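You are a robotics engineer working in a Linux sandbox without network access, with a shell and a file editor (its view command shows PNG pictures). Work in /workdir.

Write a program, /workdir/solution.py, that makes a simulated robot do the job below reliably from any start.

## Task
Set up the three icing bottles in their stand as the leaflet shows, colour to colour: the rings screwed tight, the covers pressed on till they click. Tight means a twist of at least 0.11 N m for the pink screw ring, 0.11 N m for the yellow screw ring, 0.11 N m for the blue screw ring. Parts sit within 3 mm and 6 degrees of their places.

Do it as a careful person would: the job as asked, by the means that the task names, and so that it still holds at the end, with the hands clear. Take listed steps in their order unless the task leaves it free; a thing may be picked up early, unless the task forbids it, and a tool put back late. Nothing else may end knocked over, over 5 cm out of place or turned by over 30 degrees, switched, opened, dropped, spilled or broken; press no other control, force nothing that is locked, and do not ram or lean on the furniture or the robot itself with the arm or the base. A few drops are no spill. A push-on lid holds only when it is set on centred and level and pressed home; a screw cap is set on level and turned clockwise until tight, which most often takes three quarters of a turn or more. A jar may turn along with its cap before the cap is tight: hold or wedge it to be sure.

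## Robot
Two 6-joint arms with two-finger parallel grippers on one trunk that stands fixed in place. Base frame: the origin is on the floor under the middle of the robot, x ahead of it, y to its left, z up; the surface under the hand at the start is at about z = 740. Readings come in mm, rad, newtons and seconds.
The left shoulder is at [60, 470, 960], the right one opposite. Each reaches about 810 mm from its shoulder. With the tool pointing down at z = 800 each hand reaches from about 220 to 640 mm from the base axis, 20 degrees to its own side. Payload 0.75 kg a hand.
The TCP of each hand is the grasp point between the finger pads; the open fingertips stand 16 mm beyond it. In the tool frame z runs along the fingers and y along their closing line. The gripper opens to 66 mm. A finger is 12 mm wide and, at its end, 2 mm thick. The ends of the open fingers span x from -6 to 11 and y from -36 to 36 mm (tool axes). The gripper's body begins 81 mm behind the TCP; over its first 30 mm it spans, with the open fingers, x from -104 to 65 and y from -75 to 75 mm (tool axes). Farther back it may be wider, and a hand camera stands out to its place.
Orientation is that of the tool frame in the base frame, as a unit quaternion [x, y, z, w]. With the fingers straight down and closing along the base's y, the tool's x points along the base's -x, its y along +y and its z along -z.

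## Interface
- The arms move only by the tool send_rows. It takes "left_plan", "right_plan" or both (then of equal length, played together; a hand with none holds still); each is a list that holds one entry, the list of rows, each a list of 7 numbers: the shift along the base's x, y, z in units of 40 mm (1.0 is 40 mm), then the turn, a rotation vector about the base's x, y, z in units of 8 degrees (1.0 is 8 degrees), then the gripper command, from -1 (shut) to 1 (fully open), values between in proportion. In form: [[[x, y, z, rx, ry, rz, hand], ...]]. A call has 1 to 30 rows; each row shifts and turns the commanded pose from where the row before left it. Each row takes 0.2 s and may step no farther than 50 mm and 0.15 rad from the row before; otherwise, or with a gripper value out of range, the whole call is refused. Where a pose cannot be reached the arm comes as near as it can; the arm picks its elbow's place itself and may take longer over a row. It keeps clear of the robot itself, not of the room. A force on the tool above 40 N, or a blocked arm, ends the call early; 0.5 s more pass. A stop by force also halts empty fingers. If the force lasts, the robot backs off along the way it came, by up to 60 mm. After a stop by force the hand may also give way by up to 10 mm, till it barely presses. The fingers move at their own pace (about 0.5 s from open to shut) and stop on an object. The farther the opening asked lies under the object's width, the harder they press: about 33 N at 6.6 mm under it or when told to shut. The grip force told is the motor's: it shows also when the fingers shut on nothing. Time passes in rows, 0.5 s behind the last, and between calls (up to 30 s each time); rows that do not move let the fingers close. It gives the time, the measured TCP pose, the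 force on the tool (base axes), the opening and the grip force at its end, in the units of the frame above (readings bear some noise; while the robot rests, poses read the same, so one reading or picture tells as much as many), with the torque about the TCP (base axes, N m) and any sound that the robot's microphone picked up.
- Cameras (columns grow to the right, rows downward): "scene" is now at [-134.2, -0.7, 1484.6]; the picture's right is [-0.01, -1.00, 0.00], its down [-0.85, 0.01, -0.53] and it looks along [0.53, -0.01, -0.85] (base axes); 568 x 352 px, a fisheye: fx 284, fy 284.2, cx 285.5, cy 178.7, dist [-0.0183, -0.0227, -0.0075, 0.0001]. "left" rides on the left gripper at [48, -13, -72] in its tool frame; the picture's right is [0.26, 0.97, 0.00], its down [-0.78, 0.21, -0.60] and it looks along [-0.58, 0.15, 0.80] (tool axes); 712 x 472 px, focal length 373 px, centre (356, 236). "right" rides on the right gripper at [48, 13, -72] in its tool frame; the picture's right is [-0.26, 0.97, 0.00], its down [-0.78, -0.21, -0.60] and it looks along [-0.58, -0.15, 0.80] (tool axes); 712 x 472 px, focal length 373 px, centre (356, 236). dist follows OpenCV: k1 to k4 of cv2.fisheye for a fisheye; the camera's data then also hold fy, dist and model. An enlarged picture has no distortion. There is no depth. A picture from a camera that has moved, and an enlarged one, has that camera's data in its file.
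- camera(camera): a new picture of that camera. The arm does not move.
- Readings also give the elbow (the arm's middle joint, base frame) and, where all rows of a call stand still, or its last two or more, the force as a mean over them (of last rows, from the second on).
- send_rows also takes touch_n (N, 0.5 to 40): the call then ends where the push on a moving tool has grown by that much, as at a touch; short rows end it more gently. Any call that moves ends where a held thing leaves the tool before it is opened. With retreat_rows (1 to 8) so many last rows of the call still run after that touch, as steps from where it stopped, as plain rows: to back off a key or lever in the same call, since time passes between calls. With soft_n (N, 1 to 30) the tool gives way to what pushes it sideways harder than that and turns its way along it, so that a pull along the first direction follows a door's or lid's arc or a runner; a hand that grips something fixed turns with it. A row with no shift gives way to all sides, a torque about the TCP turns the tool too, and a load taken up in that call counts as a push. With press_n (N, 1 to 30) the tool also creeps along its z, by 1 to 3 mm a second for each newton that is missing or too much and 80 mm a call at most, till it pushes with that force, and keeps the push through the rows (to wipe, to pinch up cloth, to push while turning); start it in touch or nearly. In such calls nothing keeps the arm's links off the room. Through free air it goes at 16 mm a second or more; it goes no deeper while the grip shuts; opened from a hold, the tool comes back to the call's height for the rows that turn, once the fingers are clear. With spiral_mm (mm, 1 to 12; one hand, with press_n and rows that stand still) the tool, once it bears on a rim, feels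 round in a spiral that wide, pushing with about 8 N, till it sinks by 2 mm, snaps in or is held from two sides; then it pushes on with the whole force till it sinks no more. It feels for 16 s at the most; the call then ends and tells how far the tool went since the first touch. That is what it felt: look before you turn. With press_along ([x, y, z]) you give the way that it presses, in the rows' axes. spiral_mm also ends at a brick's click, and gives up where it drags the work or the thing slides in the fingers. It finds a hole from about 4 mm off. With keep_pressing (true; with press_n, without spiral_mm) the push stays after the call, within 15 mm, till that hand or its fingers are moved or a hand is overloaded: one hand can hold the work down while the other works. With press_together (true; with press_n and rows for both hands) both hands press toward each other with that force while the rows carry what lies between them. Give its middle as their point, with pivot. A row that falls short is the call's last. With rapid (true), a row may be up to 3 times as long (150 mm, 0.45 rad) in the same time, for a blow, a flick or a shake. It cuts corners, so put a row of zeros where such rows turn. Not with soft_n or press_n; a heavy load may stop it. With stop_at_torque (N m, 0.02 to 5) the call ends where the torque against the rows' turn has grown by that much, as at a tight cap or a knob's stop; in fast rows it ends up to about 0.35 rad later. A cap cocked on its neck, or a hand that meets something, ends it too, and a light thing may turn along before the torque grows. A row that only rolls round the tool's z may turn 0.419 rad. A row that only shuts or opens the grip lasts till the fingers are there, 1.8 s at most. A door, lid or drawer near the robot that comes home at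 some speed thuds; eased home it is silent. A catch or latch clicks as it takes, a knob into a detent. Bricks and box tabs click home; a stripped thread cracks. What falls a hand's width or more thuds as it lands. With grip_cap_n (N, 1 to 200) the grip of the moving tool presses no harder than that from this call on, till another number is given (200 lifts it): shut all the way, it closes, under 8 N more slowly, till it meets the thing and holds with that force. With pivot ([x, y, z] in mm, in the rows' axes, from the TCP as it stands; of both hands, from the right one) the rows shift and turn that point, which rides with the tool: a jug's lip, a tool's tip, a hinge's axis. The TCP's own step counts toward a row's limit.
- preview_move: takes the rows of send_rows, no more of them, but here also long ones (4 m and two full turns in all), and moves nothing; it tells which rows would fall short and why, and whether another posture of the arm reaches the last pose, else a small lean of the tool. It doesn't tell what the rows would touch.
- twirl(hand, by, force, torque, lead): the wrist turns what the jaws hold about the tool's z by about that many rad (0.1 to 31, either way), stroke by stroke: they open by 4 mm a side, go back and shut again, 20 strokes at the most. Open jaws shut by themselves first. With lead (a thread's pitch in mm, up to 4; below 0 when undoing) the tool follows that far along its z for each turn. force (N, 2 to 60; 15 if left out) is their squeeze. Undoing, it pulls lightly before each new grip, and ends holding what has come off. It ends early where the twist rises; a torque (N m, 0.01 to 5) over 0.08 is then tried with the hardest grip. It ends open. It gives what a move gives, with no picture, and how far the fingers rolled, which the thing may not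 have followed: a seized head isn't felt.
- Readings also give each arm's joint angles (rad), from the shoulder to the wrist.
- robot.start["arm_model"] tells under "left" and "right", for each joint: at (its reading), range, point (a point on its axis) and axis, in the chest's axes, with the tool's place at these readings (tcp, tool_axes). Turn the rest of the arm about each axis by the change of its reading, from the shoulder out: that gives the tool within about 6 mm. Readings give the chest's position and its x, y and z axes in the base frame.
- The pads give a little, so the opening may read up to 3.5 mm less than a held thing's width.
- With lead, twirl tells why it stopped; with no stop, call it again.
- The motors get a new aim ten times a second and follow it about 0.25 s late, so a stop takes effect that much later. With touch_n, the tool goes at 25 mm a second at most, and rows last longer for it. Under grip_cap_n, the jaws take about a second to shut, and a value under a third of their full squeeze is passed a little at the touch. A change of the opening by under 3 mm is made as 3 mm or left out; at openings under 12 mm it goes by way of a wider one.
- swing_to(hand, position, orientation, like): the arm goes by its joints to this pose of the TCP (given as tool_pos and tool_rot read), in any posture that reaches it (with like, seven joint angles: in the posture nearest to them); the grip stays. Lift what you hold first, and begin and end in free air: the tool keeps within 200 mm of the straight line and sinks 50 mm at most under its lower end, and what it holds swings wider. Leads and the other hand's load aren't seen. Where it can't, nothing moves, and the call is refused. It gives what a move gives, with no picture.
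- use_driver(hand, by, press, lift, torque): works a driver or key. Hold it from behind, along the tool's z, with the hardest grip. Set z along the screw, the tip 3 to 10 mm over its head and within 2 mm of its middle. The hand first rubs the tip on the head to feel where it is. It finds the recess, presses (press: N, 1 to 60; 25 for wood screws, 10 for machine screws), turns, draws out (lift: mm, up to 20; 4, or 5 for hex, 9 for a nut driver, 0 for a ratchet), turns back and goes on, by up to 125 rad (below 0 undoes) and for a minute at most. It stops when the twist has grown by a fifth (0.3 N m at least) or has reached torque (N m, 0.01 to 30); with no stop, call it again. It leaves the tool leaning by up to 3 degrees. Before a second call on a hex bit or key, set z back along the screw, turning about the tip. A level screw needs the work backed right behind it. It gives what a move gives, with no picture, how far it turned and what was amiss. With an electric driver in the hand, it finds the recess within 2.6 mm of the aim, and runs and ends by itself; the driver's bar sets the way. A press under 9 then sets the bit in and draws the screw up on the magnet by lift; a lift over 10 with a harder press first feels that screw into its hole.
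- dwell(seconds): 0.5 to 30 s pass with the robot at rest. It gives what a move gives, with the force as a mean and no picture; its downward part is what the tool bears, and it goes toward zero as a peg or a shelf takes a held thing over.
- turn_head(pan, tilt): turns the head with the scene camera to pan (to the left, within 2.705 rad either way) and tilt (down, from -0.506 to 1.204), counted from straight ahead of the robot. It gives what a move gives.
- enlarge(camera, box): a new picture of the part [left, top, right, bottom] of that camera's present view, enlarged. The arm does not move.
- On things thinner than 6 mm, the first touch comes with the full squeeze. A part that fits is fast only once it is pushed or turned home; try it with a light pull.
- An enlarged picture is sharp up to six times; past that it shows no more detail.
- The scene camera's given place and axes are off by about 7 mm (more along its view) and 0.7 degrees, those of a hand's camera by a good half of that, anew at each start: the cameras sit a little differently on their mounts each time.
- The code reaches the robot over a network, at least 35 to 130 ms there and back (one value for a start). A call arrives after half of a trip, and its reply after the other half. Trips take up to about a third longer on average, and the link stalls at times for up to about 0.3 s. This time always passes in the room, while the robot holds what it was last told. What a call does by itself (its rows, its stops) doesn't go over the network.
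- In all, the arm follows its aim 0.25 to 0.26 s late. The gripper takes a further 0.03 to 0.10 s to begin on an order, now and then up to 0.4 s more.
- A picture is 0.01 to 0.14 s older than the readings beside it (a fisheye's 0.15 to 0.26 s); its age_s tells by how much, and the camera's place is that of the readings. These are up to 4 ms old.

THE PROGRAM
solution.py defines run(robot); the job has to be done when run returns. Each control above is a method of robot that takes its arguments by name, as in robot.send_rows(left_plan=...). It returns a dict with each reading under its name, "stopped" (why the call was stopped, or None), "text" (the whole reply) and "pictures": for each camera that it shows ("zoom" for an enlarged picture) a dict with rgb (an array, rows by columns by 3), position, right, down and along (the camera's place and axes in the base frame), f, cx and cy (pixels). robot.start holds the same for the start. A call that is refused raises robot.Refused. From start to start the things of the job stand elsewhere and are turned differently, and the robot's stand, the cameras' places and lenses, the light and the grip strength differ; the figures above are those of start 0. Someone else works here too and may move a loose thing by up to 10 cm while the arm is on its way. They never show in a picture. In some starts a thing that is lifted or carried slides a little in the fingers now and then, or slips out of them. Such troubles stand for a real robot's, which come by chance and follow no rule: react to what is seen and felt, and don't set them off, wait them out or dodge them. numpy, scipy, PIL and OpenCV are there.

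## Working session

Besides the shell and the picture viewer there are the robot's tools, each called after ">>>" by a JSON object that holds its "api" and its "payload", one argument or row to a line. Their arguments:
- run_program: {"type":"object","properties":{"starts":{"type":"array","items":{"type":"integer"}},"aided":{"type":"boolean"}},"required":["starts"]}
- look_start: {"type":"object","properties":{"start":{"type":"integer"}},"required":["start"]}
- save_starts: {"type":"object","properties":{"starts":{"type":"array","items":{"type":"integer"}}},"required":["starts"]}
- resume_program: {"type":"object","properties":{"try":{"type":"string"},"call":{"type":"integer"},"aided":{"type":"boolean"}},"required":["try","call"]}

Start 0 reads:
clock: 0.0
left_tool_pos: [347.3, 69.7, 1012.0]
left_tool_rot: [0.001, 1.0, 0.006, -0.004]
left_force: [0.5, -0.4, -0.1]
left_moment: [-0.03, -0.02, -0.01]
left_opening: 66.0
left_grip_force: 0.0
left_joint angles: [0.949, 0.501, 0.0, 1.012, 0.0, 1.644, 0.946]
left_elbow: [174.2, 310.1, 1195.1]
right_tool_pos: [302.2, -185.5, 1085.8]
right_tool_rot: [0.0, 1.0, -0.004, -0.003]
right_force: [0.0, 0.0, 0.2]
right_moment: [-0.01, -0.01, -0.02]
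right_opening: 66.0
right_grip_force: 0.0
right_joint angles: [0.866, 0.059, 0.0, 1.414, 0.0, 1.681, 0.864]
right_elbow: [110.1, -411.0, 1256.1]
chest position: [0.1, -0.1, 960.0]
chest axes: [[1.0, 0.0, 0.0], [0.0, 1.0, 0.0], [0.0, 0.0, 1.0]]
head pan, tilt: [-0.01, 1.018]
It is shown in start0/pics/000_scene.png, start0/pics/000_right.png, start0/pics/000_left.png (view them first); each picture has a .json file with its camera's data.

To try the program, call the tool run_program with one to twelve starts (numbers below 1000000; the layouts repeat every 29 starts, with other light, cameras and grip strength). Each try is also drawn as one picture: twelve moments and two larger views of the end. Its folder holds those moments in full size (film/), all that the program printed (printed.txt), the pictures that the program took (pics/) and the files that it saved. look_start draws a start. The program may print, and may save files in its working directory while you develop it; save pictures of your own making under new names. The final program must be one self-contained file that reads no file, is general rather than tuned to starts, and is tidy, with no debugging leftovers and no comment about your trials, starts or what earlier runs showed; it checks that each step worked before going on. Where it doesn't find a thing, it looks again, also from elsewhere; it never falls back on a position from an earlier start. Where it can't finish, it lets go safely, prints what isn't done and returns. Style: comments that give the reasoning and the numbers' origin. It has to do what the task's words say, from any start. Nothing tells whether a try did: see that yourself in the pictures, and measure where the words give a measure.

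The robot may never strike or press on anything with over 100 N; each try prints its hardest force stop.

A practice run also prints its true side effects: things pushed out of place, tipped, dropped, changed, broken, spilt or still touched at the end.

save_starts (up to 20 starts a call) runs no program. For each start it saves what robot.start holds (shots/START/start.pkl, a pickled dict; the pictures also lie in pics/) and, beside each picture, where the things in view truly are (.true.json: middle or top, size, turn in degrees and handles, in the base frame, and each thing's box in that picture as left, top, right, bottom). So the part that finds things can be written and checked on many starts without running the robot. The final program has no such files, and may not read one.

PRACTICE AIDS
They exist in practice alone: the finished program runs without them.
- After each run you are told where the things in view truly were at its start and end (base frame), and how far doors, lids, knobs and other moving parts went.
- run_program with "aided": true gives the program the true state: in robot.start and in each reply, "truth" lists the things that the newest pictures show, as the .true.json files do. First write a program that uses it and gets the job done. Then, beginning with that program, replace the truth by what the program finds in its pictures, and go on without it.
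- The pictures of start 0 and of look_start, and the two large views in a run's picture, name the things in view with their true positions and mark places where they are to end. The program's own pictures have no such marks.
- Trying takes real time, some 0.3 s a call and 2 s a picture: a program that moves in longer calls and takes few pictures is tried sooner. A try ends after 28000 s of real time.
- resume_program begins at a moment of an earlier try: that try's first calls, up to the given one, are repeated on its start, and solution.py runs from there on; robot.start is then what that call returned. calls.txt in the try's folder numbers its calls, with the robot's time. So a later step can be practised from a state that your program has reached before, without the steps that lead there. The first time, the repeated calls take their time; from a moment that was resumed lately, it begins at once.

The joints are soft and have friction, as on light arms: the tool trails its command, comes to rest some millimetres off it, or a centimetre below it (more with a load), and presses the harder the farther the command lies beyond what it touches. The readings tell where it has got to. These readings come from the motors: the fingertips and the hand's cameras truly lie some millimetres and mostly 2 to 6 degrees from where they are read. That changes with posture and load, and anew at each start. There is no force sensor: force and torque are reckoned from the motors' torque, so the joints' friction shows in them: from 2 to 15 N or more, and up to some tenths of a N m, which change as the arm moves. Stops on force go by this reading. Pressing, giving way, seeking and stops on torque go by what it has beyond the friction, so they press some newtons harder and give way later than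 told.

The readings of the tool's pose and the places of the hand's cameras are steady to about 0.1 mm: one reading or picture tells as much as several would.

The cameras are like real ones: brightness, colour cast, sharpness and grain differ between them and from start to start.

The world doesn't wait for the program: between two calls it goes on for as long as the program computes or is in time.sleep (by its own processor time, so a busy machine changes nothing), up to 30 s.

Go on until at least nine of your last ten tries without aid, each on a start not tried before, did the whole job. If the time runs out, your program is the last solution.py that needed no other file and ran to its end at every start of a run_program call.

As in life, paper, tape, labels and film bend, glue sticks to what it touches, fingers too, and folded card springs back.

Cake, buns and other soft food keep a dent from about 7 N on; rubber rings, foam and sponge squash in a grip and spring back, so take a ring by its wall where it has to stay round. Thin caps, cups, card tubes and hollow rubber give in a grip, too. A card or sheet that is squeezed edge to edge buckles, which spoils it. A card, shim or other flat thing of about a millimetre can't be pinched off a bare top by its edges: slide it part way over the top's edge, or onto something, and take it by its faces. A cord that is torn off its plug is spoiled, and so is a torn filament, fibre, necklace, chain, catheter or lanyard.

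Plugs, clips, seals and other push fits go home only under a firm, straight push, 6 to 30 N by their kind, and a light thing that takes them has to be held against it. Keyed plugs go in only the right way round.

```bash
cd /workdir; ls -laR . | head -50; for f in start0/pics/*.json; do echo $f; cat $f; echo; done; nproc; free -g; python3 -V; pip list 2>/dev/null
```

```text
.:
total 16
drwxr-xr-x  4 agent agent 4096 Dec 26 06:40 .
drwxr-xr-x 22 root  root  4096 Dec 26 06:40 ..
drwxr-xr-x  2 agent agent 4096 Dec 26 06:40 pics
drwxr-xr-x  3 agent agent 4096 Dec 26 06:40 start0

./pics:
total 8
drwxr-xr-x 2 agent agent 4096 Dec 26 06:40 .
drwxr-xr-x 4 agent agent 4096 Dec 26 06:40 ..

./start0:
total 12
drwxr-xr-x 3 agent agent 4096 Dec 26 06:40 .
drwxr-xr-x 4 agent agent 4096 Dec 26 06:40 ..
drwxr-xr-x 2 agent agent 4096 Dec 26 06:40 pics

./start0/pics:
total 1288
drwxr-xr-x 2 agent agent   4096 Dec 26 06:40 .
drwxr-xr-x 3 agent agent   4096 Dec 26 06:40 ..
-rw-r--r-- 1 agent agent    192 Jan  1  1970 000_left.json
-rw-r--r-- 1 agent agent 500595 Jan  1  1970 000_left.png
-rw-r--r-- 1 agent agent    199 Jan  1  1970 000_right.json
-rw-r--r-- 1 agent agent 486169 Jan  1  1970 000_right.png
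-rw-r--r-- 1 agent agent    269 Jan  1  1970 000_scene.json
-rw-r--r-- 1 agent agent 306568 Jan  1  1970 000_scene.png
start0/pics/000_left.json
{"position": [299.3, 56.9, 1085.1], "right": [-0.2554, 0.9667, 0.016], "down": [0.7809, 0.1965, 0.5929], "along": [0.57, 0.1639, -0.8051], "f": 372.8, "cx": 356.0, "cy": 236.0, "age_s": 0.018}
start0/pics/000_right.json
{"position": [255.5, -171.7, 1157.9], "right": [0.2546, 0.9671, -0.0084], "down": [0.7804, -0.2003, 0.5924], "along": [0.5712, -0.1574, -0.8056], "f": 372.8, "cx": 356.0, "cy": 236.0, "age_s": 0.045}
start0/pics/000_scene.json
{"position": [-134.2, -0.7, 1484.6], "right": [-0.0098, -1.0, 0.0], "down": [-0.851, 0.0083, -0.5251], "along": [0.5251, -0.0051, -0.851], "f": 284.0, "cx": 285.5, "cy": 178.7, "fy": 284.2, "dist": [-0.0183, -0.0227, -0.0075, 0.0001], "model": "fisheye", "age_s": 0.23}
2
               total        used        free      shared  buff/cache   available
Mem:               3           0           3           0           0           3
Swap:              0           0           0
Python 3.13.15
```

View /workdir/start0/pics/000_scene.png

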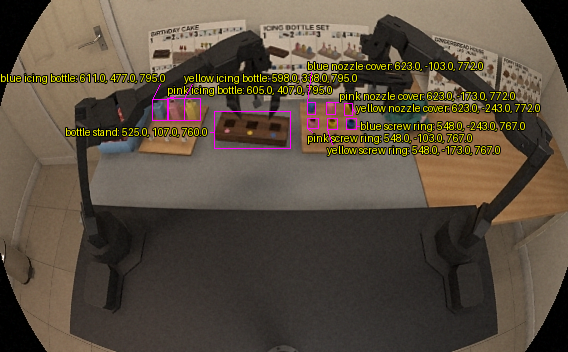

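View /workdir/start0/pics/000_right.png

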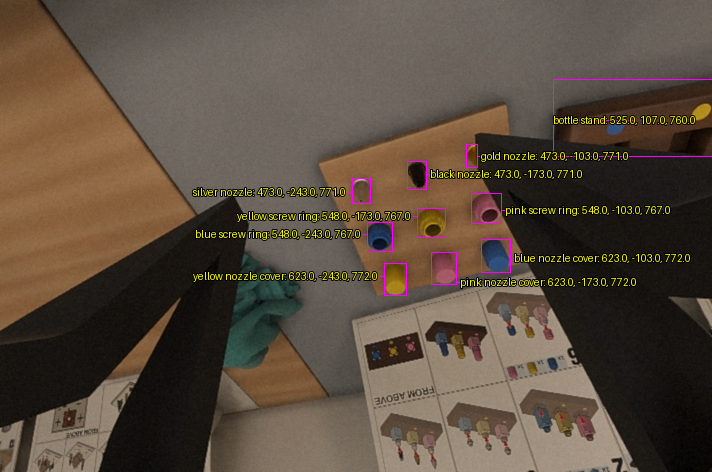

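View /workdir/start0/pics/000_left.png

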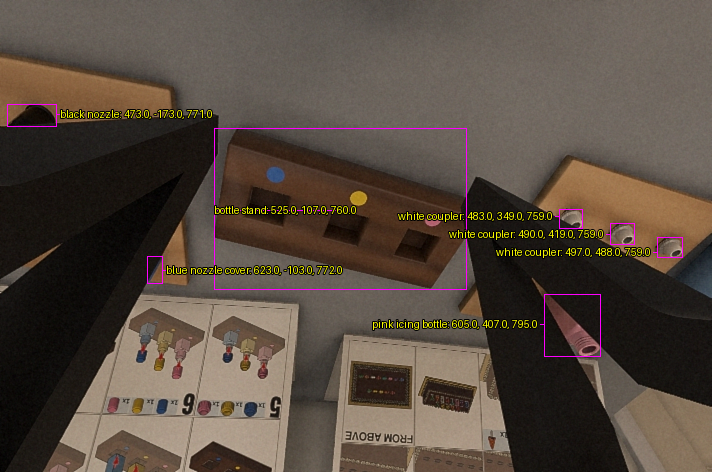

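>>> {"api": "save_starts", "payload": {
  "starts": [0,1,2,3,4,5,6,7,8,9,10,11,12,13,14,15,16,17,18,19]
}}

```text
shots/0: start.pkl, pics/000_scene.true.json, pics/000_right.true.json, pics/000_left.true.json
shots/1: start.pkl, pics/000_scene.true.json, pics/000_right.true.json, pics/000_left.true.json
shots/2: start.pkl, pics/000_scene.true.json, pics/000_right.true.json, pics/000_left.true.json
shots/3: start.pkl, pics/000_scene.true.json, pics/000_right.true.json, pics/000_left.true.json
shots/4: start.pkl, pics/000_scene.true.json, pics/000_right.true.json, pics/000_left.true.json
shots/5: start.pkl, pics/000_scene.true.json, pics/000_right.true.json, pics/000_left.true.json
shots/6: start.pkl, pics/000_scene.true.json, pics/000_right.true.json, pics/000_left.true.json
shots/7: start.pkl, pics/000_scene.true.json, pics/000_right.true.json, pics/000_left.true.json
shots/8: start.pkl, pics/000_scene.true.json, pics/000_right.true.json, pics/000_left.true.json
shots/9: start.pkl, pics/000_scene.true.json, pics/000_right.true.json, pics/000_left.true.json
shots/10: start.pkl, pics/000_scene.true.json, pics/000_right.true.json, pics/000_left.true.json
shots/11: start.pkl, pics/000_scene.true.json, pics/000_right.true.json, pics/000_left.true.json
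shots/12: start.pkl, pics/000_scene.true.json, pics/000_right.true.json, pics/000_left.true.json
shots/13: start.pkl, pics/000_scene.true.json, pics/000_right.true.json, pics/000_left.true.json
shots/14: start.pkl, pics/000_scene.true.json, pics/000_right.true.json, pics/000_left.true.json
shots/15: start.pkl, pics/000_scene.true.json, pics/000_right.true.json, pics/000_left.true.json
shots/16: start.pkl, pics/000_scene.true.json, pics/000_right.true.json, pics/000_left.true.json
shots/17: start.pkl, pics/000_scene.true.json, pics/000_right.true.json, pics/000_left.true.json
shots/18: start.pkl, pics/000_scene.true.json, pics/000_right.true.json, pics/000_left.true.json
shots/19: start.pkl, pics/000_scene.true.json, pics/000_right.true.json, pics/000_left.true.json
```

```bash
cd /workdir; python3 -c "
import numpy, scipy, cv2, PIL; print(numpy.__version__, scipy.__version__, cv2.__version__, PIL.__version__)"; python3 -c "import matplotlib; print(matplotlib.__version__)"; python3 -c "import torch"; python3 -c "import sklearn"; python3 -c "import mujoco"; which gcc g++
```

```text
2.3.5 1.16.1 4.12.0 12.3.0
Traceback (most recent call last):
  File "<string>", line 1, in <module>
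    import matplotlib; print(matplotlib.__version__)
    ^^^^^^^^^^^^^^^^^
ModuleNotFoundError: No module named 'matplotlib'
Traceback (most recent call last):
  File "<string>", line 1, in <module>
    import torch
ModuleNotFoundError: No module named 'torch'
Traceback (most recent call last):
  File "<string>", line 1, in <module>
    import sklearn
ModuleNotFoundError: No module named 'sklearn'
which: no gcc in (/usr/local/sbin:/usr/local/bin:/usr/sbin:/usr/bin:/sbin:/bin)
which: no g++ in (/usr/local/sbin:/usr/local/bin:/usr/sbin:/usr/bin:/sbin:/bin)
```

>>> {"api": "save_starts", "payload": {
  "starts": [20,21,22,23,24,25,26,27,28]
}}

```text
shots/20: start.pkl, pics/000_scene.true.json, pics/000_right.true.json, pics/000_left.true.json
shots/21: start.pkl, pics/000_scene.true.json, pics/000_right.true.json, pics/000_left.true.json
shots/22: start.pkl, pics/000_scene.true.json, pics/000_right.true.json, pics/000_left.true.json
shots/23: start.pkl, pics/000_scene.true.json, pics/000_right.true.json, pics/000_left.true.json
shots/24: start.pkl, pics/000_scene.true.json, pics/000_right.true.json, pics/000_left.true.json
shots/25: start.pkl, pics/000_scene.true.json, pics/000_right.true.json, pics/000_left.true.json
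shots/26: start.pkl, pics/000_scene.true.json, pics/000_right.true.json, pics/000_left.true.json
shots/27: start.pkl, pics/000_scene.true.json, pics/000_right.true.json, pics/000_left.true.json
shots/28: start.pkl, pics/000_scene.true.json, pics/000_right.true.json, pics/000_left.true.json
```

```bash
cd /workdir; ls -R shots/0; cat shots/0/pics/000_scene.true.json; echo; cat shots/0/pics/000_right.true.json; python3 -c "
import pickle
d=pickle.load(open('shots/0/start.pkl','rb'))
for k,v in d.items():
    if k=='pictures':
        for c,p in v.items(): print(c,{kk:(vv if kk!='rgb' else vv.shape) for kk,vv in p.items()})
    else: print(k,repr(v))
"
```

```text
shots/0:
pics
start.pkl

shots/0/pics:
000_left.json
000_left.png
000_left.true.json
000_right.json
000_right.png
000_right.true.json
000_scene.json
000_scene.png
000_scene.true.json
{"time_s": 0.0, "things": [{"name": "bottle stand", "centre": [525.0, 107.0, 760.0], "size": [250.0, 110.0, 40.0], "yaw": -98.0, "tilt": 0, "foot_top_z": [740.0, 780.0], "box": [214, 111, 290, 148]}, {"name": "pink icing bottle", "centre": [605.0, 407.0, 795.0], "size": [36.0, 36.0, 82.0], "yaw": -96.0, "tilt": 0, "foot_top_z": [754.0, 836.0], "box": [167, 98, 184, 120]}, {"name": "white coupler", "centre": [497.0, 488.0, 759.0], "size": [23.0, 23.0, 24.0], "yaw": -96.0, "tilt": 0, "foot_top_z": [747.0, 771.0]}, {"name": "silver nozzle", "centre": [473.0, -243.0, 771.0], "size": [22.0, 22.0, 34.0], "yaw": -90.0, "tilt": 0, "foot_top_z": [754.0, 788.0]}, {"name": "yellow icing bottle", "centre": [598.0, 338.0, 795.0], "size": [36.0, 36.0, 82.0], "yaw": -96.0, "tilt": 0, "foot_top_z": [754.0, 836.0], "box": [184, 98, 200, 120]}, {"name": "white coupler", "centre": [490.0, 419.0, 759.0], "size": [23.0, 23.0, 24.0], "yaw": -96.0, "tilt":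 0, "foot_top_z": [747.0, 771.0]}, {"name": "gold nozzle", "centre": [473.0, -103.0, 771.0], "size": [22.0, 22.0, 34.0], "yaw": -90.0, "tilt": 0, "foot_top_z": [754.0, 788.0]}, {"name": "blue icing bottle", "centre": [611.0, 477.0, 795.0], "size": [36.0, 36.0, 82.0], "yaw": -96.0, "tilt": 0, "foot_top_z": [754.0, 836.0], "box": [152, 99, 168, 120]}, {"name": "white coupler", "centre": [483.0, 349.0, 759.0], "size": [23.0, 23.0, 24.0], "yaw": -96.0, "tilt": 0, "foot_top_z": [747.0, 771.0]}, {"name": "black nozzle", "centre": [473.0, -173.0, 771.0], "size": [22.0, 22.0, 34.0], "yaw": -90.0, "tilt": 0, "foot_top_z": [754.0, 788.0]}, {"name": "pink screw ring", "centre": [548.0, -103.0, 767.0], "size": [33.0, 33.0, 26.0], "yaw": 90.0, "tilt": 0, "foot_top_z": [754.0, 779.0], "box": [307, 118, 318, 128]}, {"name": "pink nozzle cover", "centre": [623.0, -173.0, 772.0], "size": [30.0, 30.0, 36.0], "yaw": 90.0, "tilt": 0, "foot_top_z": [754.0, 790.0], "box": [326, 102, 335, 114]}, {"name": "yellow screw ring", "centre": [548.0, -173.0, 767.0], "size": [33.0, 33.0, 26.0], "yaw": 90.0, "tilt": 0, "foot_top_z": [754.0, 779.0], "box": [327, 118, 337, 129]}, {"name": "yellow nozzle cover", "centre": [623.0, -243.0, 772.0], "size": [30.0, 30.0, 36.0], "yaw": 90.0, "tilt": 0, "foot_top_z": [754.0, 790.0], "box": [344, 103, 352, 115]}, {"name": "blue screw ring", "centre": [548.0, -243.0, 767.0], "size": [33.0, 33.0, 26.0], "yaw": 90.0, "tilt": 0, "foot_top_z": [754.0, 779.0], "box": [346, 118, 356, 129]}, {"name": "blue nozzle cover", "centre": [623.0, -103.0, 772.0], "size": [30.0, 30.0, 36.0], "yaw": 90.0, "tilt": 0, "foot_top_z": [754.0, 790.0], "box": [307, 102, 315, 114]}]}
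{"time_s": 0.0, "things": [{"name": "bottle stand", "centre": [525.0, 107.0, 760.0], "size": [250.0, 110.0, 40.0], "yaw": -98.0, "tilt": 0, "foot_top_z": [740.0, 780.0], "box": [553, 79, 712, 156]}, {"name": "pink icing bottle", "centre": [605.0, 407.0, 795.0], "size": [36.0, 36.0, 82.0], "yaw": -96.0, "tilt": 0, "foot_top_z": [754.0, 836.0]}, {"name": "white coupler", "centre": [497.0, 488.0, 759.0], "size": [23.0, 23.0, 24.0], "yaw": -96.0, "tilt": 0, "foot_top_z": [747.0, 771.0]}, {"name": "silver nozzle", "centre": [473.0, -243.0, 771.0], "size": [22.0, 22.0, 34.0], "yaw": -90.0, "tilt": 0, "foot_top_z": [754.0, 788.0], "box": [352, 178, 370, 203]}, {"name": "yellow icing bottle", "centre": [598.0, 338.0, 795.0], "size": [36.0, 36.0, 82.0], "yaw": -96.0, "tilt": 0, "foot_top_z": [754.0, 836.0]}, {"name": "white coupler", "centre": [490.0, 419.0, 759.0], "size": [23.0, 23.0, 24.0], "yaw": -96.0, "tilt": 0, "foot_top_z": [747.0, 771.0]}, {"name": "gold nozzle", "centre": [473.0, -103.0, 771.0], "size": [22.0, 22.0, 34.0], "yaw": -90.0, "tilt": 0, "foot_top_z": [754.0, 788.0], "box": [466, 144, 477, 167]}, {"name": "blue icing bottle", "centre": [611.0, 477.0, 795.0], "size": [36.0, 36.0, 82.0], "yaw": -96.0, "tilt": 0, "foot_top_z": [754.0, 836.0]}, {"name": "white coupler", "centre": [483.0, 349.0, 759.0], "size": [23.0, 23.0, 24.0], "yaw": -96.0, "tilt": 0, "foot_top_z": [747.0, 771.0]}, {"name": "black nozzle", "centre": [473.0, -173.0, 771.0], "size": [22.0, 22.0, 34.0], "yaw": -90.0, "tilt": 0, "foot_top_z": [754.0, 788.0], "box": [407, 161, 426, 189]}, {"name": "pink screw ring", "centre": [548.0, -103.0, 767.0], "size": [33.0, 33.0, 26.0], "yaw": 90.0, "tilt": 0, "foot_top_z": [754.0, 779.0], "box": [471, 193, 501, 223]}, {"name": "pink nozzle cover", "centre":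 [623.0, -173.0, 772.0], "size": [30.0, 30.0, 36.0], "yaw": 90.0, "tilt": 0, "foot_top_z": [754.0, 790.0], "box": [431, 252, 456, 284]}, {"name": "yellow screw ring", "centre": [548.0, -173.0, 767.0], "size": [33.0, 33.0, 26.0], "yaw": 90.0, "tilt": 0, "foot_top_z": [754.0, 779.0], "box": [417, 208, 445, 237]}, {"name": "yellow nozzle cover", "centre": [623.0, -243.0, 772.0], "size": [30.0, 30.0, 36.0], "yaw": 90.0, "tilt": 0, "foot_top_z": [754.0, 790.0], "box": [384, 263, 406, 295]}, {"name": "blue screw ring", "centre": [548.0, -243.0, 767.0], "size": [33.0, 33.0, 26.0], "yaw": 90.0, "tilt": 0, "foot_top_z": [754.0, 779.0], "box": [367, 222, 392, 251]}, {"name": "blue nozzle cover", "centre": [623.0, -103.0, 772.0], "size": [30.0, 30.0, 36.0], "yaw": 90.0, "tilt": 0, "foot_top_z": [754.0, 790.0], "box": [481, 239, 510, 272]}]}stopped None
text 'clock: 0.0\nleft_tool_pos: [347.3, 69.7, 1012.0]\nleft_tool_rot: [0.001, 1.0, 0.006, -0.004]\nleft_force: [0.5, -0.4, -0.1]\nleft_moment: [-0.03, -0.02, -0.01]\nleft_opening: 66.0\nleft_grip_force: 0.0\nleft_joint angles: [0.949, 0.501, 0.0, 1.012, 0.0, 1.644, 0.946]\nleft_elbow: [174.2, 310.1, 1195.1]\nright_tool_pos: [302.2, -185.5, 1085.8]\nright_tool_rot: [0.0, 1.0, -0.004, -0.003]\nright_force: [0.0, 0.0, 0.2]\nright_moment: [-0.01, -0.01, -0.02]\nright_opening: 66.0\nright_grip_force: 0.0\nright_joint angles: [0.866, 0.059, 0.0, 1.414, 0.0, 1.681, 0.864]\nright_elbow: [110.1, -411.0, 1256.1]\nchest position: [0.1, -0.1, 960.0]\nchest axes: [[1.0, 0.0, 0.0], [0.0, 1.0, 0.0], [0.0, 0.0, 1.0]]\nhead pan, tilt: [-0.01, 1.018]'
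clock 0.0
left_tool_pos [347.3, 69.7, 1012.0]
left_tool_rot [0.001, 1.0, 0.006, -0.004]
left_force [0.5, -0.4, -0.1]
left_moment [-0.03, -0.02, -0.01]
left_opening 66.0
left_grip_force 0.0
left_joint angles [0.949, 0.501, 0.0, 1.012, 0.0, 1.644, 0.946]
left_elbow [174.2, 310.1, 1195.1]
right_tool_pos [302.2, -185.5, 1085.8]
right_tool_rot [0.0, 1.0, -0.004, -0.003]
right_force [0.0, 0.0, 0.2]
right_moment [-0.01, -0.01, -0.02]
right_opening 66.0
right_grip_force 0.0
right_joint angles [0.866, 0.059, 0.0, 1.414, 0.0, 1.681, 0.864]
right_elbow [110.1, -411.0, 1256.1]
chest position [0.1, -0.1, 960.0]
chest axes [[1.0, 0.0, 0.0], [0.0, 1.0, 0.0], [0.0, 0.0, 1.0]]
head pan, tilt [-0.01, 1.018]
scene {'position': array([-1.3420e+02, -7.0000e-01,  1.4846e+03]), 'right': array([-0.0098, -1.    ,  0.    ]), 'down': array([-0.851 ,  0.0083, -0.5251]), 'along': array([ 0.5251, -0.0051, -0.851 ]), 'f': 284.0, 'cx': 285.5, 'cy': 178.7, 'fy': 284.2, 'dist': array([-0.0183, -0.0227, -0.0075,  0.0001]), 'model': 'fisheye', 'age_s': 0.23, 'rgb': (352, 568, 3)}
right {'position': array([ 255.5, -171.7, 1157.9]), 'right': array([ 0.2546,  0.9671, -0.0084]), 'down': array([ 0.7804, -0.2003,  0.5924]), 'along': array([ 0.5712, -0.1574, -0.8056]), 'f': 372.8, 'cx': 356.0, 'cy': 236.0, 'age_s': 0.045, 'rgb': (472, 712, 3)}
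left {'position': array([ 299.3,   56.9, 1085.1]), 'right': array([-0.2554,  0.9667,  0.016 ]), 'down': array([0.7809, 0.1965, 0.5929]), 'along': array([ 0.57  ,  0.1639, -0.8051]), 'f': 372.8, 'cx': 356.0, 'cy': 236.0, 'age_s': 0.018, 'rgb': (472, 712, 3)}
arm_model {'left': {'at': [0.94876, 0.50073, 0.0, 1.01281, 0.0, 1.64358, 0.94667], 'range': [[-3.05433, 3.05433], [-1.81514, 1.22173], [0.0, 0.0], [0.03491, 3.10669], [-3.05433, 3.05433], [-1.8326, 2.19911], [-3.05433, 3.05433]], 'point': [[60.0, 470.0, -48.1], [60.0, 470.0, 0.0], [60.0, 470.0, 0.0], [174.4, 310.5, 234.6], [290.7, 148.2, 246.0], [348.9, 67.1, 251.7], [347.9, 68.4, 147.0]], 'axis': [[0.0, 0.0, -1.0], [0.8127, 0.5827, 0.0], [0.0, 0.0, 0.0], [0.8127, 0.5827, 0.0], [-0.5818, 0.8113, -0.0572], [0.8127, 0.5827, 0.0], [0.0091, -0.0126, 0.9999]], 'slides': [False, False, False, False, False, False, False], 'tcp': [347.2, 69.6, 52.0], 'tool_axes': [[-1.0, 0.0012, 0.0083], [0.0013, 0.9999, 0.0126], [-0.0083, 0.0126, -0.9999]]}, 'right': {'at': [0.86586, 0.05969, 0.0, 1.41302, 0.0007, 1.68023, 0.86429], 'range': [[-3.05433, 3.05433], [-1.81514, 1.22173], [0.0, 0.0], [0.03491, 3.10669], [-3.05433, 3.05433], [-1.8326, 2.19911], [-3.05433, 3.05433]], 'point': [[60.0, -470.0, -48.0], [60.0, -470.0, 0.0], [60.0, -470.0, 0.0], [110.1, -411.1, 295.9], [239.1, -259.5, 315.5], [303.6, -183.7, 325.3], [302.7, -184.6, 220.6]], 'axis': [[0.0, 0.0, 1.0], [-0.7617, 0.648, 0.0], [0.0, 0.0, 0.0], [-0.7617, 0.648, 0.0], [0.6448, 0.758, 0.0979], [-0.7617, 0.6479, 0.0007], [-0.0079, -0.0082, -0.9999]], 'slides': [False, False, False, False, False, False, False], 'tcp': [302.1, -185.3, 125.6], 'tool_axes': [[-1.0, -0.0008, 0.0071], [-0.0009, 1.0, -0.0082], [-0.0071, -0.0082, -0.9999]]}}
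```

```bash
cd /workdir; mkdir -p tmp; cat > tmp/sheet.py <<'E'
import cv2,numpy as np,json
for k in range(0,29,6):
    ims=[]
    for s in range(k,min(k+6,29)):
        im=cv2.imread(f'shots/{s}/pics/000_scene.png')
        im=cv2.resize(im[0:230,40:540],None,fx=1.9,fy=1.9,interpolation=cv2.INTER_CUBIC)
        cv2.putText(im,str(s),(10,30),0,1,(0,255,0),2)
        ims.append(im)
    while len(ims)<6: ims.append(ims[0]*0)
    cv2.imwrite(f'tmp/sheet{k}.png',np.vstack([np.hstack(ims[i:i+2]) for i in range(0,6,2)]))
for s in range(29):
    t=json.load(open(f'shots/{s}/pics/000_scene.true.json'))['things']
    print(s,len(t),' | '.join(f"{''.join(w[0] for w in x['name'].split()[:1])}{x['name'].split()[-1][:3]} {x['centre'][0]:.0f},{x['centre'][1]:.0f},{x['centre'][2]:.0f}"+(f" y{x['yaw']:.0f} {x['size']}" if 'stand' in x['name'] else '') for x in t))
E
python3 tmp/sheet.py
```

```text
0 16 bsta 525,107,760 y-98 [250.0, 110.0, 40.0] | pbot 605,407,795 | wcou 497,488,759 | snoz 473,-243,771 | ybot 598,338,795 | wcou 490,419,759 | gnoz 473,-103,771 | bbot 611,477,795 | wcou 483,349,759 | bnoz 473,-173,771 | prin 548,-103,767 | pcov 623,-173,772 | yrin 548,-173,767 | ycov 623,-243,772 | brin 548,-243,767 | bcov 623,-103,772
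1 14 bsta 523,115,760 y-92 [250.0, 110.0, 40.0] | pbot 630,423,795 | snoz 473,-243,771 | ybot 639,353,795 | gnoz 473,-103,771 | bbot 621,492,795 | bnoz 473,-173,771 | prin 548,-103,767 | pcov 623,-173,772 | yrin 548,-173,767 | ycov 623,-243,772 | brin 548,-243,767 | bcov 623,-103,772 | nboa 548,-173,747
2 14 bsta 511,111,760 y-95 [250.0, 110.0, 40.0] | pbot 640,413,795 | snoz 473,-243,771 | ybot 637,343,795 | gnoz 473,-103,771 | bbot 644,483,795 | bnoz 473,-173,771 | prin 548,-103,767 | pcov 623,-173,772 | yrin 548,-173,767 | ycov 623,-243,772 | brin 548,-243,767 | bcov 623,-103,772 | nboa 548,-173,747
3 14 bsta 520,110,760 y-66 [250.0, 110.0, 40.0] | pbot 610,408,795 | snoz 473,-243,771 | ybot 601,339,795 | gnoz 473,-103,771 | bbot 619,478,795 | bnoz 473,-173,771 | prin 548,-103,767 | pcov 623,-173,772 | yrin 548,-173,767 | ycov 623,-243,772 | brin 548,-243,767 | bcov 623,-103,772 | nboa 548,-173,747
4 15 bsta 537,135,760 y-68 [250.0, 110.0, 40.0] | pbot 639,416,795 | snoz 473,-243,771 | ybot 642,346,795 | gnoz 473,-103,771 | bbot 636,486,795 | bnoz 473,-173,771 | prin 548,-103,767 | pcov 623,-173,772 | yrin 548,-173,767 | ycov 623,-243,772 | brin 548,-243,767 | bcov 623,-103,772 | nboa 548,-173,747 | tt-s 629,-505,775
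5 15 bsta 501,119,760 y-88 [250.0, 110.0, 40.0] | pbot 633,426,795 | snoz 473,-243,771 | ybot 643,357,795 | gnoz 473,-103,771 | bbot 622,495,795 | bnoz 473,-173,771 | prin 548,-103,767 | pcov 623,-173,772 | yrin 548,-173,767 | ycov 623,-243,772 | brin 548,-243,767 | bcov 623,-103,772 | nboa 548,-173,747 | tt-s 629,-505,775
6 15 bsta 530,140,760 y-83 [250.0, 110.0, 40.0] | pbot 635,415,795 | snoz 473,-243,771 | ybot 630,345,795 | gnoz 473,-103,771 | bbot 640,485,795 | bnoz 473,-173,771 | prin 548,-103,767 | pcov 623,-173,772 | yrin 548,-173,767 | ycov 623,-243,772 | brin 548,-243,767 | bcov 623,-103,772 | nboa 548,-173,747 | tt-s 629,-505,775
7 16 bsta 537,106,760 y-72 [250.0, 110.0, 40.0] | pbot 610,401,795 | wcou 496,472,759 | snoz 473,-243,771 | ybot 609,331,795 | wcou 495,402,759 | gnoz 473,-103,771 | bbot 611,471,795 | wcou 494,332,759 | bnoz 473,-173,771 | prin 548,-103,767 | pcov 623,-173,772 | yrin 548,-173,767 | ycov 623,-243,772 | brin 548,-243,767 | bcov 623,-103,772
8 14 bsta 527,113,760 y-112 [250.0, 110.0, 40.0] | pbot 637,387,795 | snoz 473,-243,771 | ybot 627,318,795 | gnoz 473,-103,771 | bbot 647,457,795 | bnoz 473,-173,771 | prin 548,-103,767 | pcov 623,-173,772 | yrin 548,-173,767 | ycov 623,-243,772 | brin 548,-243,767 | bcov 623,-103,772 | nboa 548,-173,747
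9 15 bsta 523,135,760 y-84 [250.0, 110.0, 40.0] | pbot 627,404,795 | snoz 473,-243,771 | ybot 628,334,795 | gnoz 473,-103,771 | bbot 626,474,795 | wcou 513,333,759 | bnoz 473,-173,771 | prin 548,-103,767 | pcov 623,-173,772 | yrin 548,-173,767 | ycov 623,-243,772 | brin 548,-243,767 | bcov 623,-103,772 | nboa 548,-173,747
10 16 bsta 520,95,760 y-80 [250.0, 110.0, 40.0] | pbot 635,400,795 | snoz 473,-243,771 | ybot 628,330,795 | gnoz 473,-103,771 | bbot 641,470,795 | wcou 514,341,759 | bnoz 473,-173,771 | prin 548,-103,767 | pcov 623,-173,772 | yrin 548,-173,767 | ycov 623,-243,772 | brin 548,-243,767 | bcov 623,-103,772 | nboa 548,-173,747 | tt-s 629,-505,775
11 14 bsta 536,99,760 y-94 [250.0, 110.0, 40.0] | pbot 626,424,795 | snoz 473,-243,771 | ybot 622,354,795 | gnoz 473,-103,771 | bbot 630,494,795 | bnoz 473,-173,771 | prin 548,-103,767 | pcov 623,-173,772 | yrin 548,-173,767 | ycov 623,-243,772 | brin 548,-243,767 | bcov 623,-103,772 | nboa 548,-173,747
12 14 bsta 543,166,760 y-105 [250.0, 110.0, 40.0] | pbot 617,429,795 | snoz 473,-243,771 | ybot 616,359,795 | gnoz 473,-103,771 | bbot 619,499,795 | bnoz 473,-173,771 | prin 548,-103,767 | pcov 623,-173,772 | yrin 548,-173,767 | ycov 623,-243,772 | brin 548,-243,767 | bcov 623,-103,772 | nboa 548,-173,747
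13 16 bsta 529,116,760 y-77 [250.0, 110.0, 40.0] | pbot 624,417,795 | wcou 505,479,759 | snoz 473,-243,771 | ybot 629,347,795 | gnoz 473,-103,771 | bbot 620,487,795 | bnoz 473,-173,771 | prin 548,-103,767 | pcov 623,-173,772 | yrin 548,-173,767 | ycov 623,-243,772 | brin 548,-243,767 | bcov 623,-103,772 | nboa 548,-173,747 | tt-s 629,-505,775
14 15 bsta 539,88,760 y-96 [250.0, 110.0, 40.0] | pbot 632,419,795 | wcou 511,479,759 | snoz 473,-243,771 | ybot 638,350,795 | gnoz 473,-103,771 | bbot 626,489,795 | bnoz 473,-173,771 | prin 548,-103,767 | pcov 623,-173,772 | yrin 548,-173,767 | ycov 623,-243,772 | brin 548,-243,767 | bcov 623,-103,772 | nboa 548,-173,747
15 15 bsta 519,92,760 y-109 [250.0, 110.0, 40.0] | pbot 647,422,795 | snoz 473,-243,771 | ybot 654,352,795 | gnoz 473,-103,771 | bbot 639,491,795 | wcou 540,340,759 | bnoz 473,-173,771 | prin 548,-103,767 | pcov 623,-173,772 | yrin 548,-173,767 | ycov 623,-243,772 | brin 548,-243,767 | bcov 623,-103,772 | nboa 548,-173,747
16 14 bsta 527,130,760 y-86 [250.0, 110.0, 40.0] | pbot 633,420,795 | snoz 473,-243,771 | ybot 641,350,795 | gnoz 473,-103,771 | bbot 624,489,795 | bnoz 473,-173,771 | prin 548,-103,767 | pcov 623,-173,772 | yrin 548,-173,767 | ycov 623,-243,772 | brin 548,-243,767 | bcov 623,-103,772 | nboa 548,-173,747
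17 16 bsta 536,107,760 y-87 [250.0, 110.0, 40.0] | pbot 606,401,795 | wcou 501,486,759 | snoz 473,-243,771 | ybot 596,331,795 | wcou 492,416,759 | gnoz 473,-103,771 | bbot 615,470,795 | bnoz 473,-173,771 | prin 548,-103,767 | pcov 623,-173,772 | yrin 548,-173,767 | ycov 623,-243,772 | brin 548,-243,767 | bcov 623,-103,772 | nboa 548,-173,747
18 15 bsta 541,130,760 y-91 [250.0, 110.0, 40.0] | pbot 636,422,795 | snoz 473,-243,771 | ybot 637,352,795 | wcou 521,421,759 | gnoz 473,-103,771 | bbot 635,492,795 | bnoz 473,-173,771 | prin 548,-103,767 | pcov 623,-173,772 | yrin 548,-173,767 | ycov 623,-243,772 | brin 548,-243,767 | bcov 623,-103,772 | nboa 548,-173,747
19 15 bsta 544,136,760 y-101 [250.0, 110.0, 40.0] | pbot 625,418,795 | snoz 473,-243,771 | ybot 621,348,795 | gnoz 473,-103,771 | bbot 630,488,795 | bnoz 473,-173,771 | prin 548,-103,767 | pcov 623,-173,772 | yrin 548,-173,767 | ycov 623,-243,772 | brin 548,-243,767 | bcov 623,-103,772 | nboa 548,-173,747 | tt-s 629,-505,775
20 14 bsta 531,157,760 y-100 [250.0, 110.0, 40.0] | pbot 621,421,795 | snoz 473,-243,771 | ybot 621,351,795 | gnoz 473,-103,771 | bbot 621,491,795 | bnoz 473,-173,771 | prin 548,-103,767 | pcov 623,-173,772 | yrin 548,-173,767 | ycov 623,-243,772 | brin 548,-243,767 | bcov 623,-103,772 | nboa 548,-173,747
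21 15 bsta 505,128,760 y-74 [250.0, 110.0, 40.0] | pbot 622,420,795 | snoz 473,-243,771 | ybot 629,351,795 | gnoz 473,-103,771 | bbot 614,490,795 | bnoz 473,-173,771 | prin 548,-103,767 | pcov 623,-173,772 | yrin 548,-173,767 | ycov 623,-243,772 | brin 548,-243,767 | bcov 623,-103,772 | nboa 548,-173,747 | tt-s 629,-505,775
22 14 bsta 528,137,760 y-76 [250.0, 110.0, 40.0] | pbot 633,404,795 | snoz 473,-243,771 | ybot 626,335,795 | gnoz 473,-103,771 | bbot 640,474,795 | bnoz 473,-173,771 | prin 548,-103,767 | pcov 623,-173,772 | yrin 548,-173,767 | ycov 623,-243,772 | brin 548,-243,767 | bcov 623,-103,772 | nboa 548,-173,747
23 14 bsta 522,108,760 y-97 [250.0, 110.0, 40.0] | pbot 612,396,795 | snoz 473,-243,771 | ybot 600,327,795 | gnoz 473,-103,771 | bbot 624,465,795 | bnoz 473,-173,771 | prin 548,-103,767 | pcov 623,-173,772 | yrin 548,-173,767 | ycov 623,-243,772 | brin 548,-243,767 | bcov 623,-103,772 | nboa 548,-173,747
24 14 bsta 506,147,760 y-80 [250.0, 110.0, 40.0] | pbot 633,423,795 | snoz 473,-243,771 | ybot 628,353,795 | gnoz 473,-103,771 | bbot 637,493,795 | bnoz 473,-173,771 | prin 548,-103,767 | pcov 623,-173,772 | yrin 548,-173,767 | ycov 623,-243,772 | brin 548,-243,767 | bcov 623,-103,772 | nboa 548,-173,747
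25 16 bsta 502,152,760 y-64 [250.0, 110.0, 40.0] | pbot 624,421,795 | snoz 473,-243,771 | ybot 623,351,795 | gnoz 473,-103,771 | bbot 625,491,795 | bnoz 473,-173,771 | prin 548,-103,767 | pcov 623,-173,772 | yrin 548,-173,767 | ycov 623,-243,772 | brin 548,-243,767 | bcov 623,-103,772 | nboa 548,-173,747 | tt-s 629,-505,775 | ilea 800,-153,873
26 15 bsta 544,120,760 y-90 [250.0, 110.0, 40.0] | pbot 622,420,795 | wcou 502,480,759 | snoz 473,-243,771 | ybot 628,350,795 | gnoz 473,-103,771 | bbot 616,490,795 | bnoz 473,-173,771 | prin 548,-103,767 | pcov 623,-173,772 | yrin 548,-173,767 | ycov 623,-243,772 | brin 548,-243,767 | bcov 623,-103,772 | nboa 548,-173,747
27 16 bsta 548,156,760 y-79 [250.0, 110.0, 40.0] | pbot 605,419,795 | snoz 473,-243,771 | ybot 604,349,795 | gnoz 473,-103,771 | bbot 606,489,795 | wcou 489,350,759 | bnoz 473,-173,771 | prin 548,-103,767 | pcov 623,-173,772 | yrin 548,-173,767 | ycov 623,-243,772 | brin 548,-243,767 | bcov 623,-103,772 | nboa 548,-173,747 | tt-s 629,-505,775
28 16 bsta 546,122,760 y-82 [250.0, 110.0, 40.0] | pbot 609,413,795 | wcou 498,488,759 | snoz 473,-243,771 | ybot 606,343,795 | wcou 495,418,759 | gnoz 473,-103,771 | bbot 613,483,795 | wcou 491,348,759 | bnoz 473,-173,771 | prin 548,-103,767 | pcov 623,-173,772 | yrin 548,-173,767 | ycov 623,-243,772 | brin 548,-243,767 | bcov 623,-103,772
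```

View /workdir/tmp/sheet0.png

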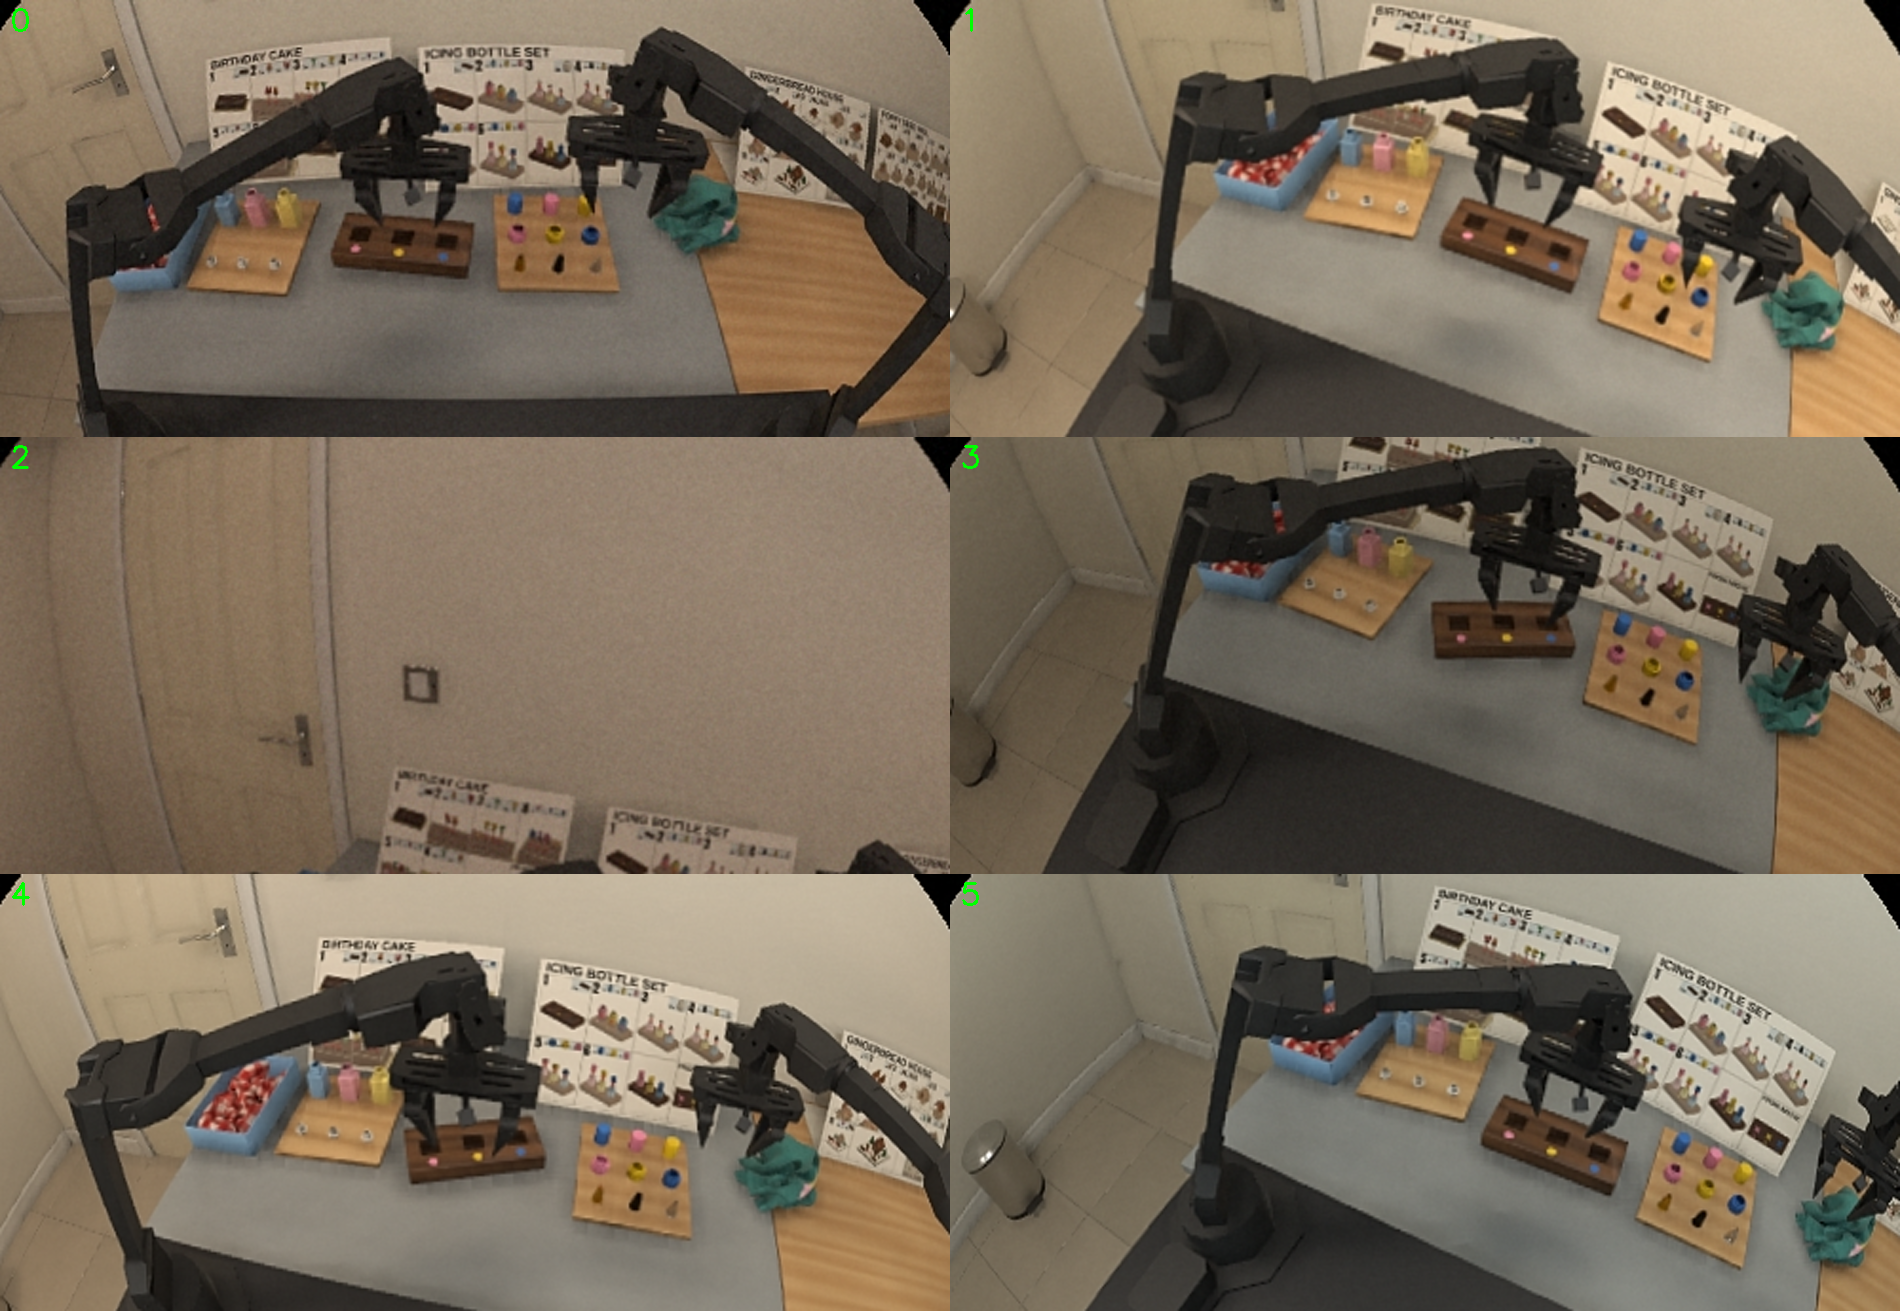

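```bash
cd /workdir; cat > solution.py <<'E'
import numpy as np
def run(robot):
    # move hands out of the view
    r=robot.send_rows(left_plan=[[[-0.3,0.8,0,0,0,0,1]]*6],right_plan=[[[0,-0.5,-0.1,0,0,0,1]]*6])
    print(r['text']); print(r.keys(), r['pictures'].keys())
    r=robot.turn_head(pan=0,tilt=0.75)
    print(r['text']); print(r.keys(), r['pictures'].keys())
    r=robot.camera(camera='scene')
    print(r['text'])
    for box in ([250,90,390,190],[255,100,325,145],[320,100,390,145],[255,140,325,185],[320,140,390,185],[130,160,220,240],[210,170,300,240],[295,170,385,240]):
        r=robot.enlarge(camera='scene',box=box)
        z=r['pictures']['zoom']
        print({k:(v if k!='rgb' else v.shape) for k,v in z.items()})
    print(r['text'])
E
```

```text
(no output)
```

>>> {"api": "run_program", "payload": {
  "starts": [0],
  "aided": true
}}

```text
start 0: the program ran to its end; ended at 5 s after 11 calls; force stops 0; side effects: none; picture: runs/003_start0/film.png
truly, at the start (base frame, mm): bottle stand middle [525.0, 107.0, 760.0], turned -98.0 degrees; pink icing bottle middle [605.0, 407.0, 795.0], turned -96.0 degrees; white coupler middle [497.0, 488.0, 759.0], turned -96.0 degrees; silver nozzle middle [473.0, -243.0, 771.0], turned -90.0 degrees; yellow icing bottle middle [598.0, 338.0, 795.0], turned -96.0 degrees; white coupler middle [490.0, 419.0, 759.0], turned -96.0 degrees; gold nozzle middle [473.0, -103.0, 771.0], turned -90.0 degrees; blue icing bottle middle [611.0, 477.0, 795.0], turned -96.0 degrees; white coupler middle [483.0, 349.0, 759.0], turned -96.0 degrees; black nozzle middle [473.0, -173.0, 771.0], turned -90.0 degrees; pink screw ring middle [548.0, -103.0, 767.0], turned 90.0 degrees; pink nozzle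 cover middle [623.0, -173.0, 772.0], turned 90.0 degrees; yellow screw ring middle [548.0, -173.0, 767.0], turned 90.0 degrees; yellow nozzle cover middle [623.0, -243.0, 772.0], turned 90.0 degrees; blue screw ring middle [548.0, -243.0, 767.0], turned 90.0 degrees; blue nozzle cover middle [623.0, -103.0, 772.0], turned 90.0 degrees
truly, at the end (base frame, mm): bottle stand middle [525.0, 107.0, 760.0], turned -98.0 degrees; pink icing bottle middle [605.0, 407.0, 795.0], turned -96.0 degrees; white coupler middle [497.0, 488.0, 759.0], turned -96.0 degrees; silver nozzle middle [473.0, -243.0, 771.0], turned -90.0 degrees; yellow icing bottle middle [598.0, 338.0, 795.0], turned -96.0 degrees; white coupler middle [490.0, 419.0, 759.0], turned -96.0 degrees; gold nozzle middle [473.0, -103.0, 771.0], turned -90.0 degrees; white coupler middle [483.0, 349.0, 759.0], turned -96.0 degrees; black nozzle middle [473.0, -173.0, 771.0], turned -90.0 degrees; pink screw ring middle [548.0, -103.0, 767.0], turned 90.0 degrees; pink nozzle cover middle [623.0, -173.0, 772.0], turned 90.0 degrees; yellow screw ring middle [548.0, -173.0, 767.0], turned 90.0 degrees; yellow nozzle cover middle [623.0, -243.0, 772.0], turned 90.0 degrees; blue screw ring middle [548.0, -243.0, 767.0], turned 90.0 degrees; blue nozzle cover middle [623.0, -103.0, 772.0], turned 90.0 degrees; bottle board middle [550.0, 413.0, 747.0], turned -96.0 degrees
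gles', 'left_elbow', 'right_tool_pos', 'right_tool_rot', 'right_force', 'right_moment', 'right_opening', 'right_grip_force', 'right_joint angles', 'right_elbow', 'chest position', 'chest axes', 'head pan, tilt', 'truth', 'pictures']) dict_keys([])
taken
{'position': array([-118.2,   -0. , 1506.2]), 'right': array([-4.e-04, -1.e+00,  0.e+00]), 'down': array([-6.832e-01,  3.000e-04, -7.302e-01]), 'along': array([ 7.302e-01, -3.000e-04, -6.832e-01]), 'f': 1067.2, 'cx': 138.7, 'cy': 443.5, 'age_s': 0.25, 'rgb': (568, 568, 3)}
{'position': array([-118.2,   -0. , 1506.2]), 'right': array([-4.e-04, -1.e+00,  0.e+00]), 'down': array([-6.832e-01,  3.000e-04, -7.302e-01]), 'along': array([ 7.302e-01, -3.000e-04, -6.832e-01]), 'f': 2118.9, 'cx': 248.7, 'cy': 714.0, 'age_s': 0.242, 'rgb': (568, 568, 3)}
{'position': array([-118.2,   -0. , 1506.2]), 'right': array([-4.e-04, -1.e+00,  0.e+00]), 'down': array([-6.832e-01,  3.000e-04, -7.302e-01]), 'along': array([ 7.302e-01, -3.000e-04, -6.832e-01]), 'f': 2059.0, 'cx': -253.1, 'cy': 716.3, 'age_s': 0.258, 'rgb': (568, 568, 3)}
{'position': array([-118.2,   -0. , 1506.2]), 'right': array([-4.e-04, -1.e+00,  0.e+00]), 'down': array([-6.832e-01,  3.000e-04, -7.302e-01]), 'along': array([ 7.302e-01, -3.000e-04, -6.832e-01]), 'f': 2118.9, 'cx': 249.7, 'cy': 406.2, 'age_s': 0.241, 'rgb': (568, 568, 3)}
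{'position': array([-118.2,   -0. , 1506.2]), 'right': array([-4.e-04, -1.e+00,  0.e+00]), 'down': array([-6.832e-01,  3.000e-04, -7.302e-01]), 'along': array([ 7.302e-01, -3.000e-04, -6.832e-01]), 'f': 2118.9, 'cx': -258.4, 'cy': 411.9, 'age_s': 0.247, 'rgb': (568, 568, 3)}
{'position': array([-118.2,   -0. , 1506.2]), 'right': array([-4.e-04, -1.e+00,  0.e+00]), 'down': array([-6.832e-01,  3.000e-04, -7.302e-01]), 'along': array([ 7.302e-01, -3.000e-04, -6.832e-01]), 'f': 1444.1, 'cx': 907.8, 'cy': 158.5, 'age_s': 0.23, 'rgb': (568, 568, 3)}
{'position': array([-118.2,   -0. , 1506.2]), 'right': array([-4.e-04, -1.e+00,  0.e+00]), 'down': array([-6.832e-01,  3.000e-04, -7.302e-01]), 'along': array([ 7.302e-01, -3.000e-04, -6.832e-01]), 'f': 1723.9, 'cx': 477.9, 'cy': 116.6, 'age_s': 0.256, 'rgb': (568, 568, 3)}
{'position': array([-118.2,   -0. , 1506.2]), 'right': array([-4.e-04, -1.e+00,  0.e+00]), 'down': array([-6.832e-01,  3.000e-04, -7.302e-01]), 'along': array([ 7.302e-01, -3.000e-04, -6.832e-01]), 'f': 1672.0, 'cx': -56.4, 'cy': 118.8, 'age_s': 0.262, 'rgb': (568, 568, 3)}
5.89 times; it has an f, cx and cy of its own
```

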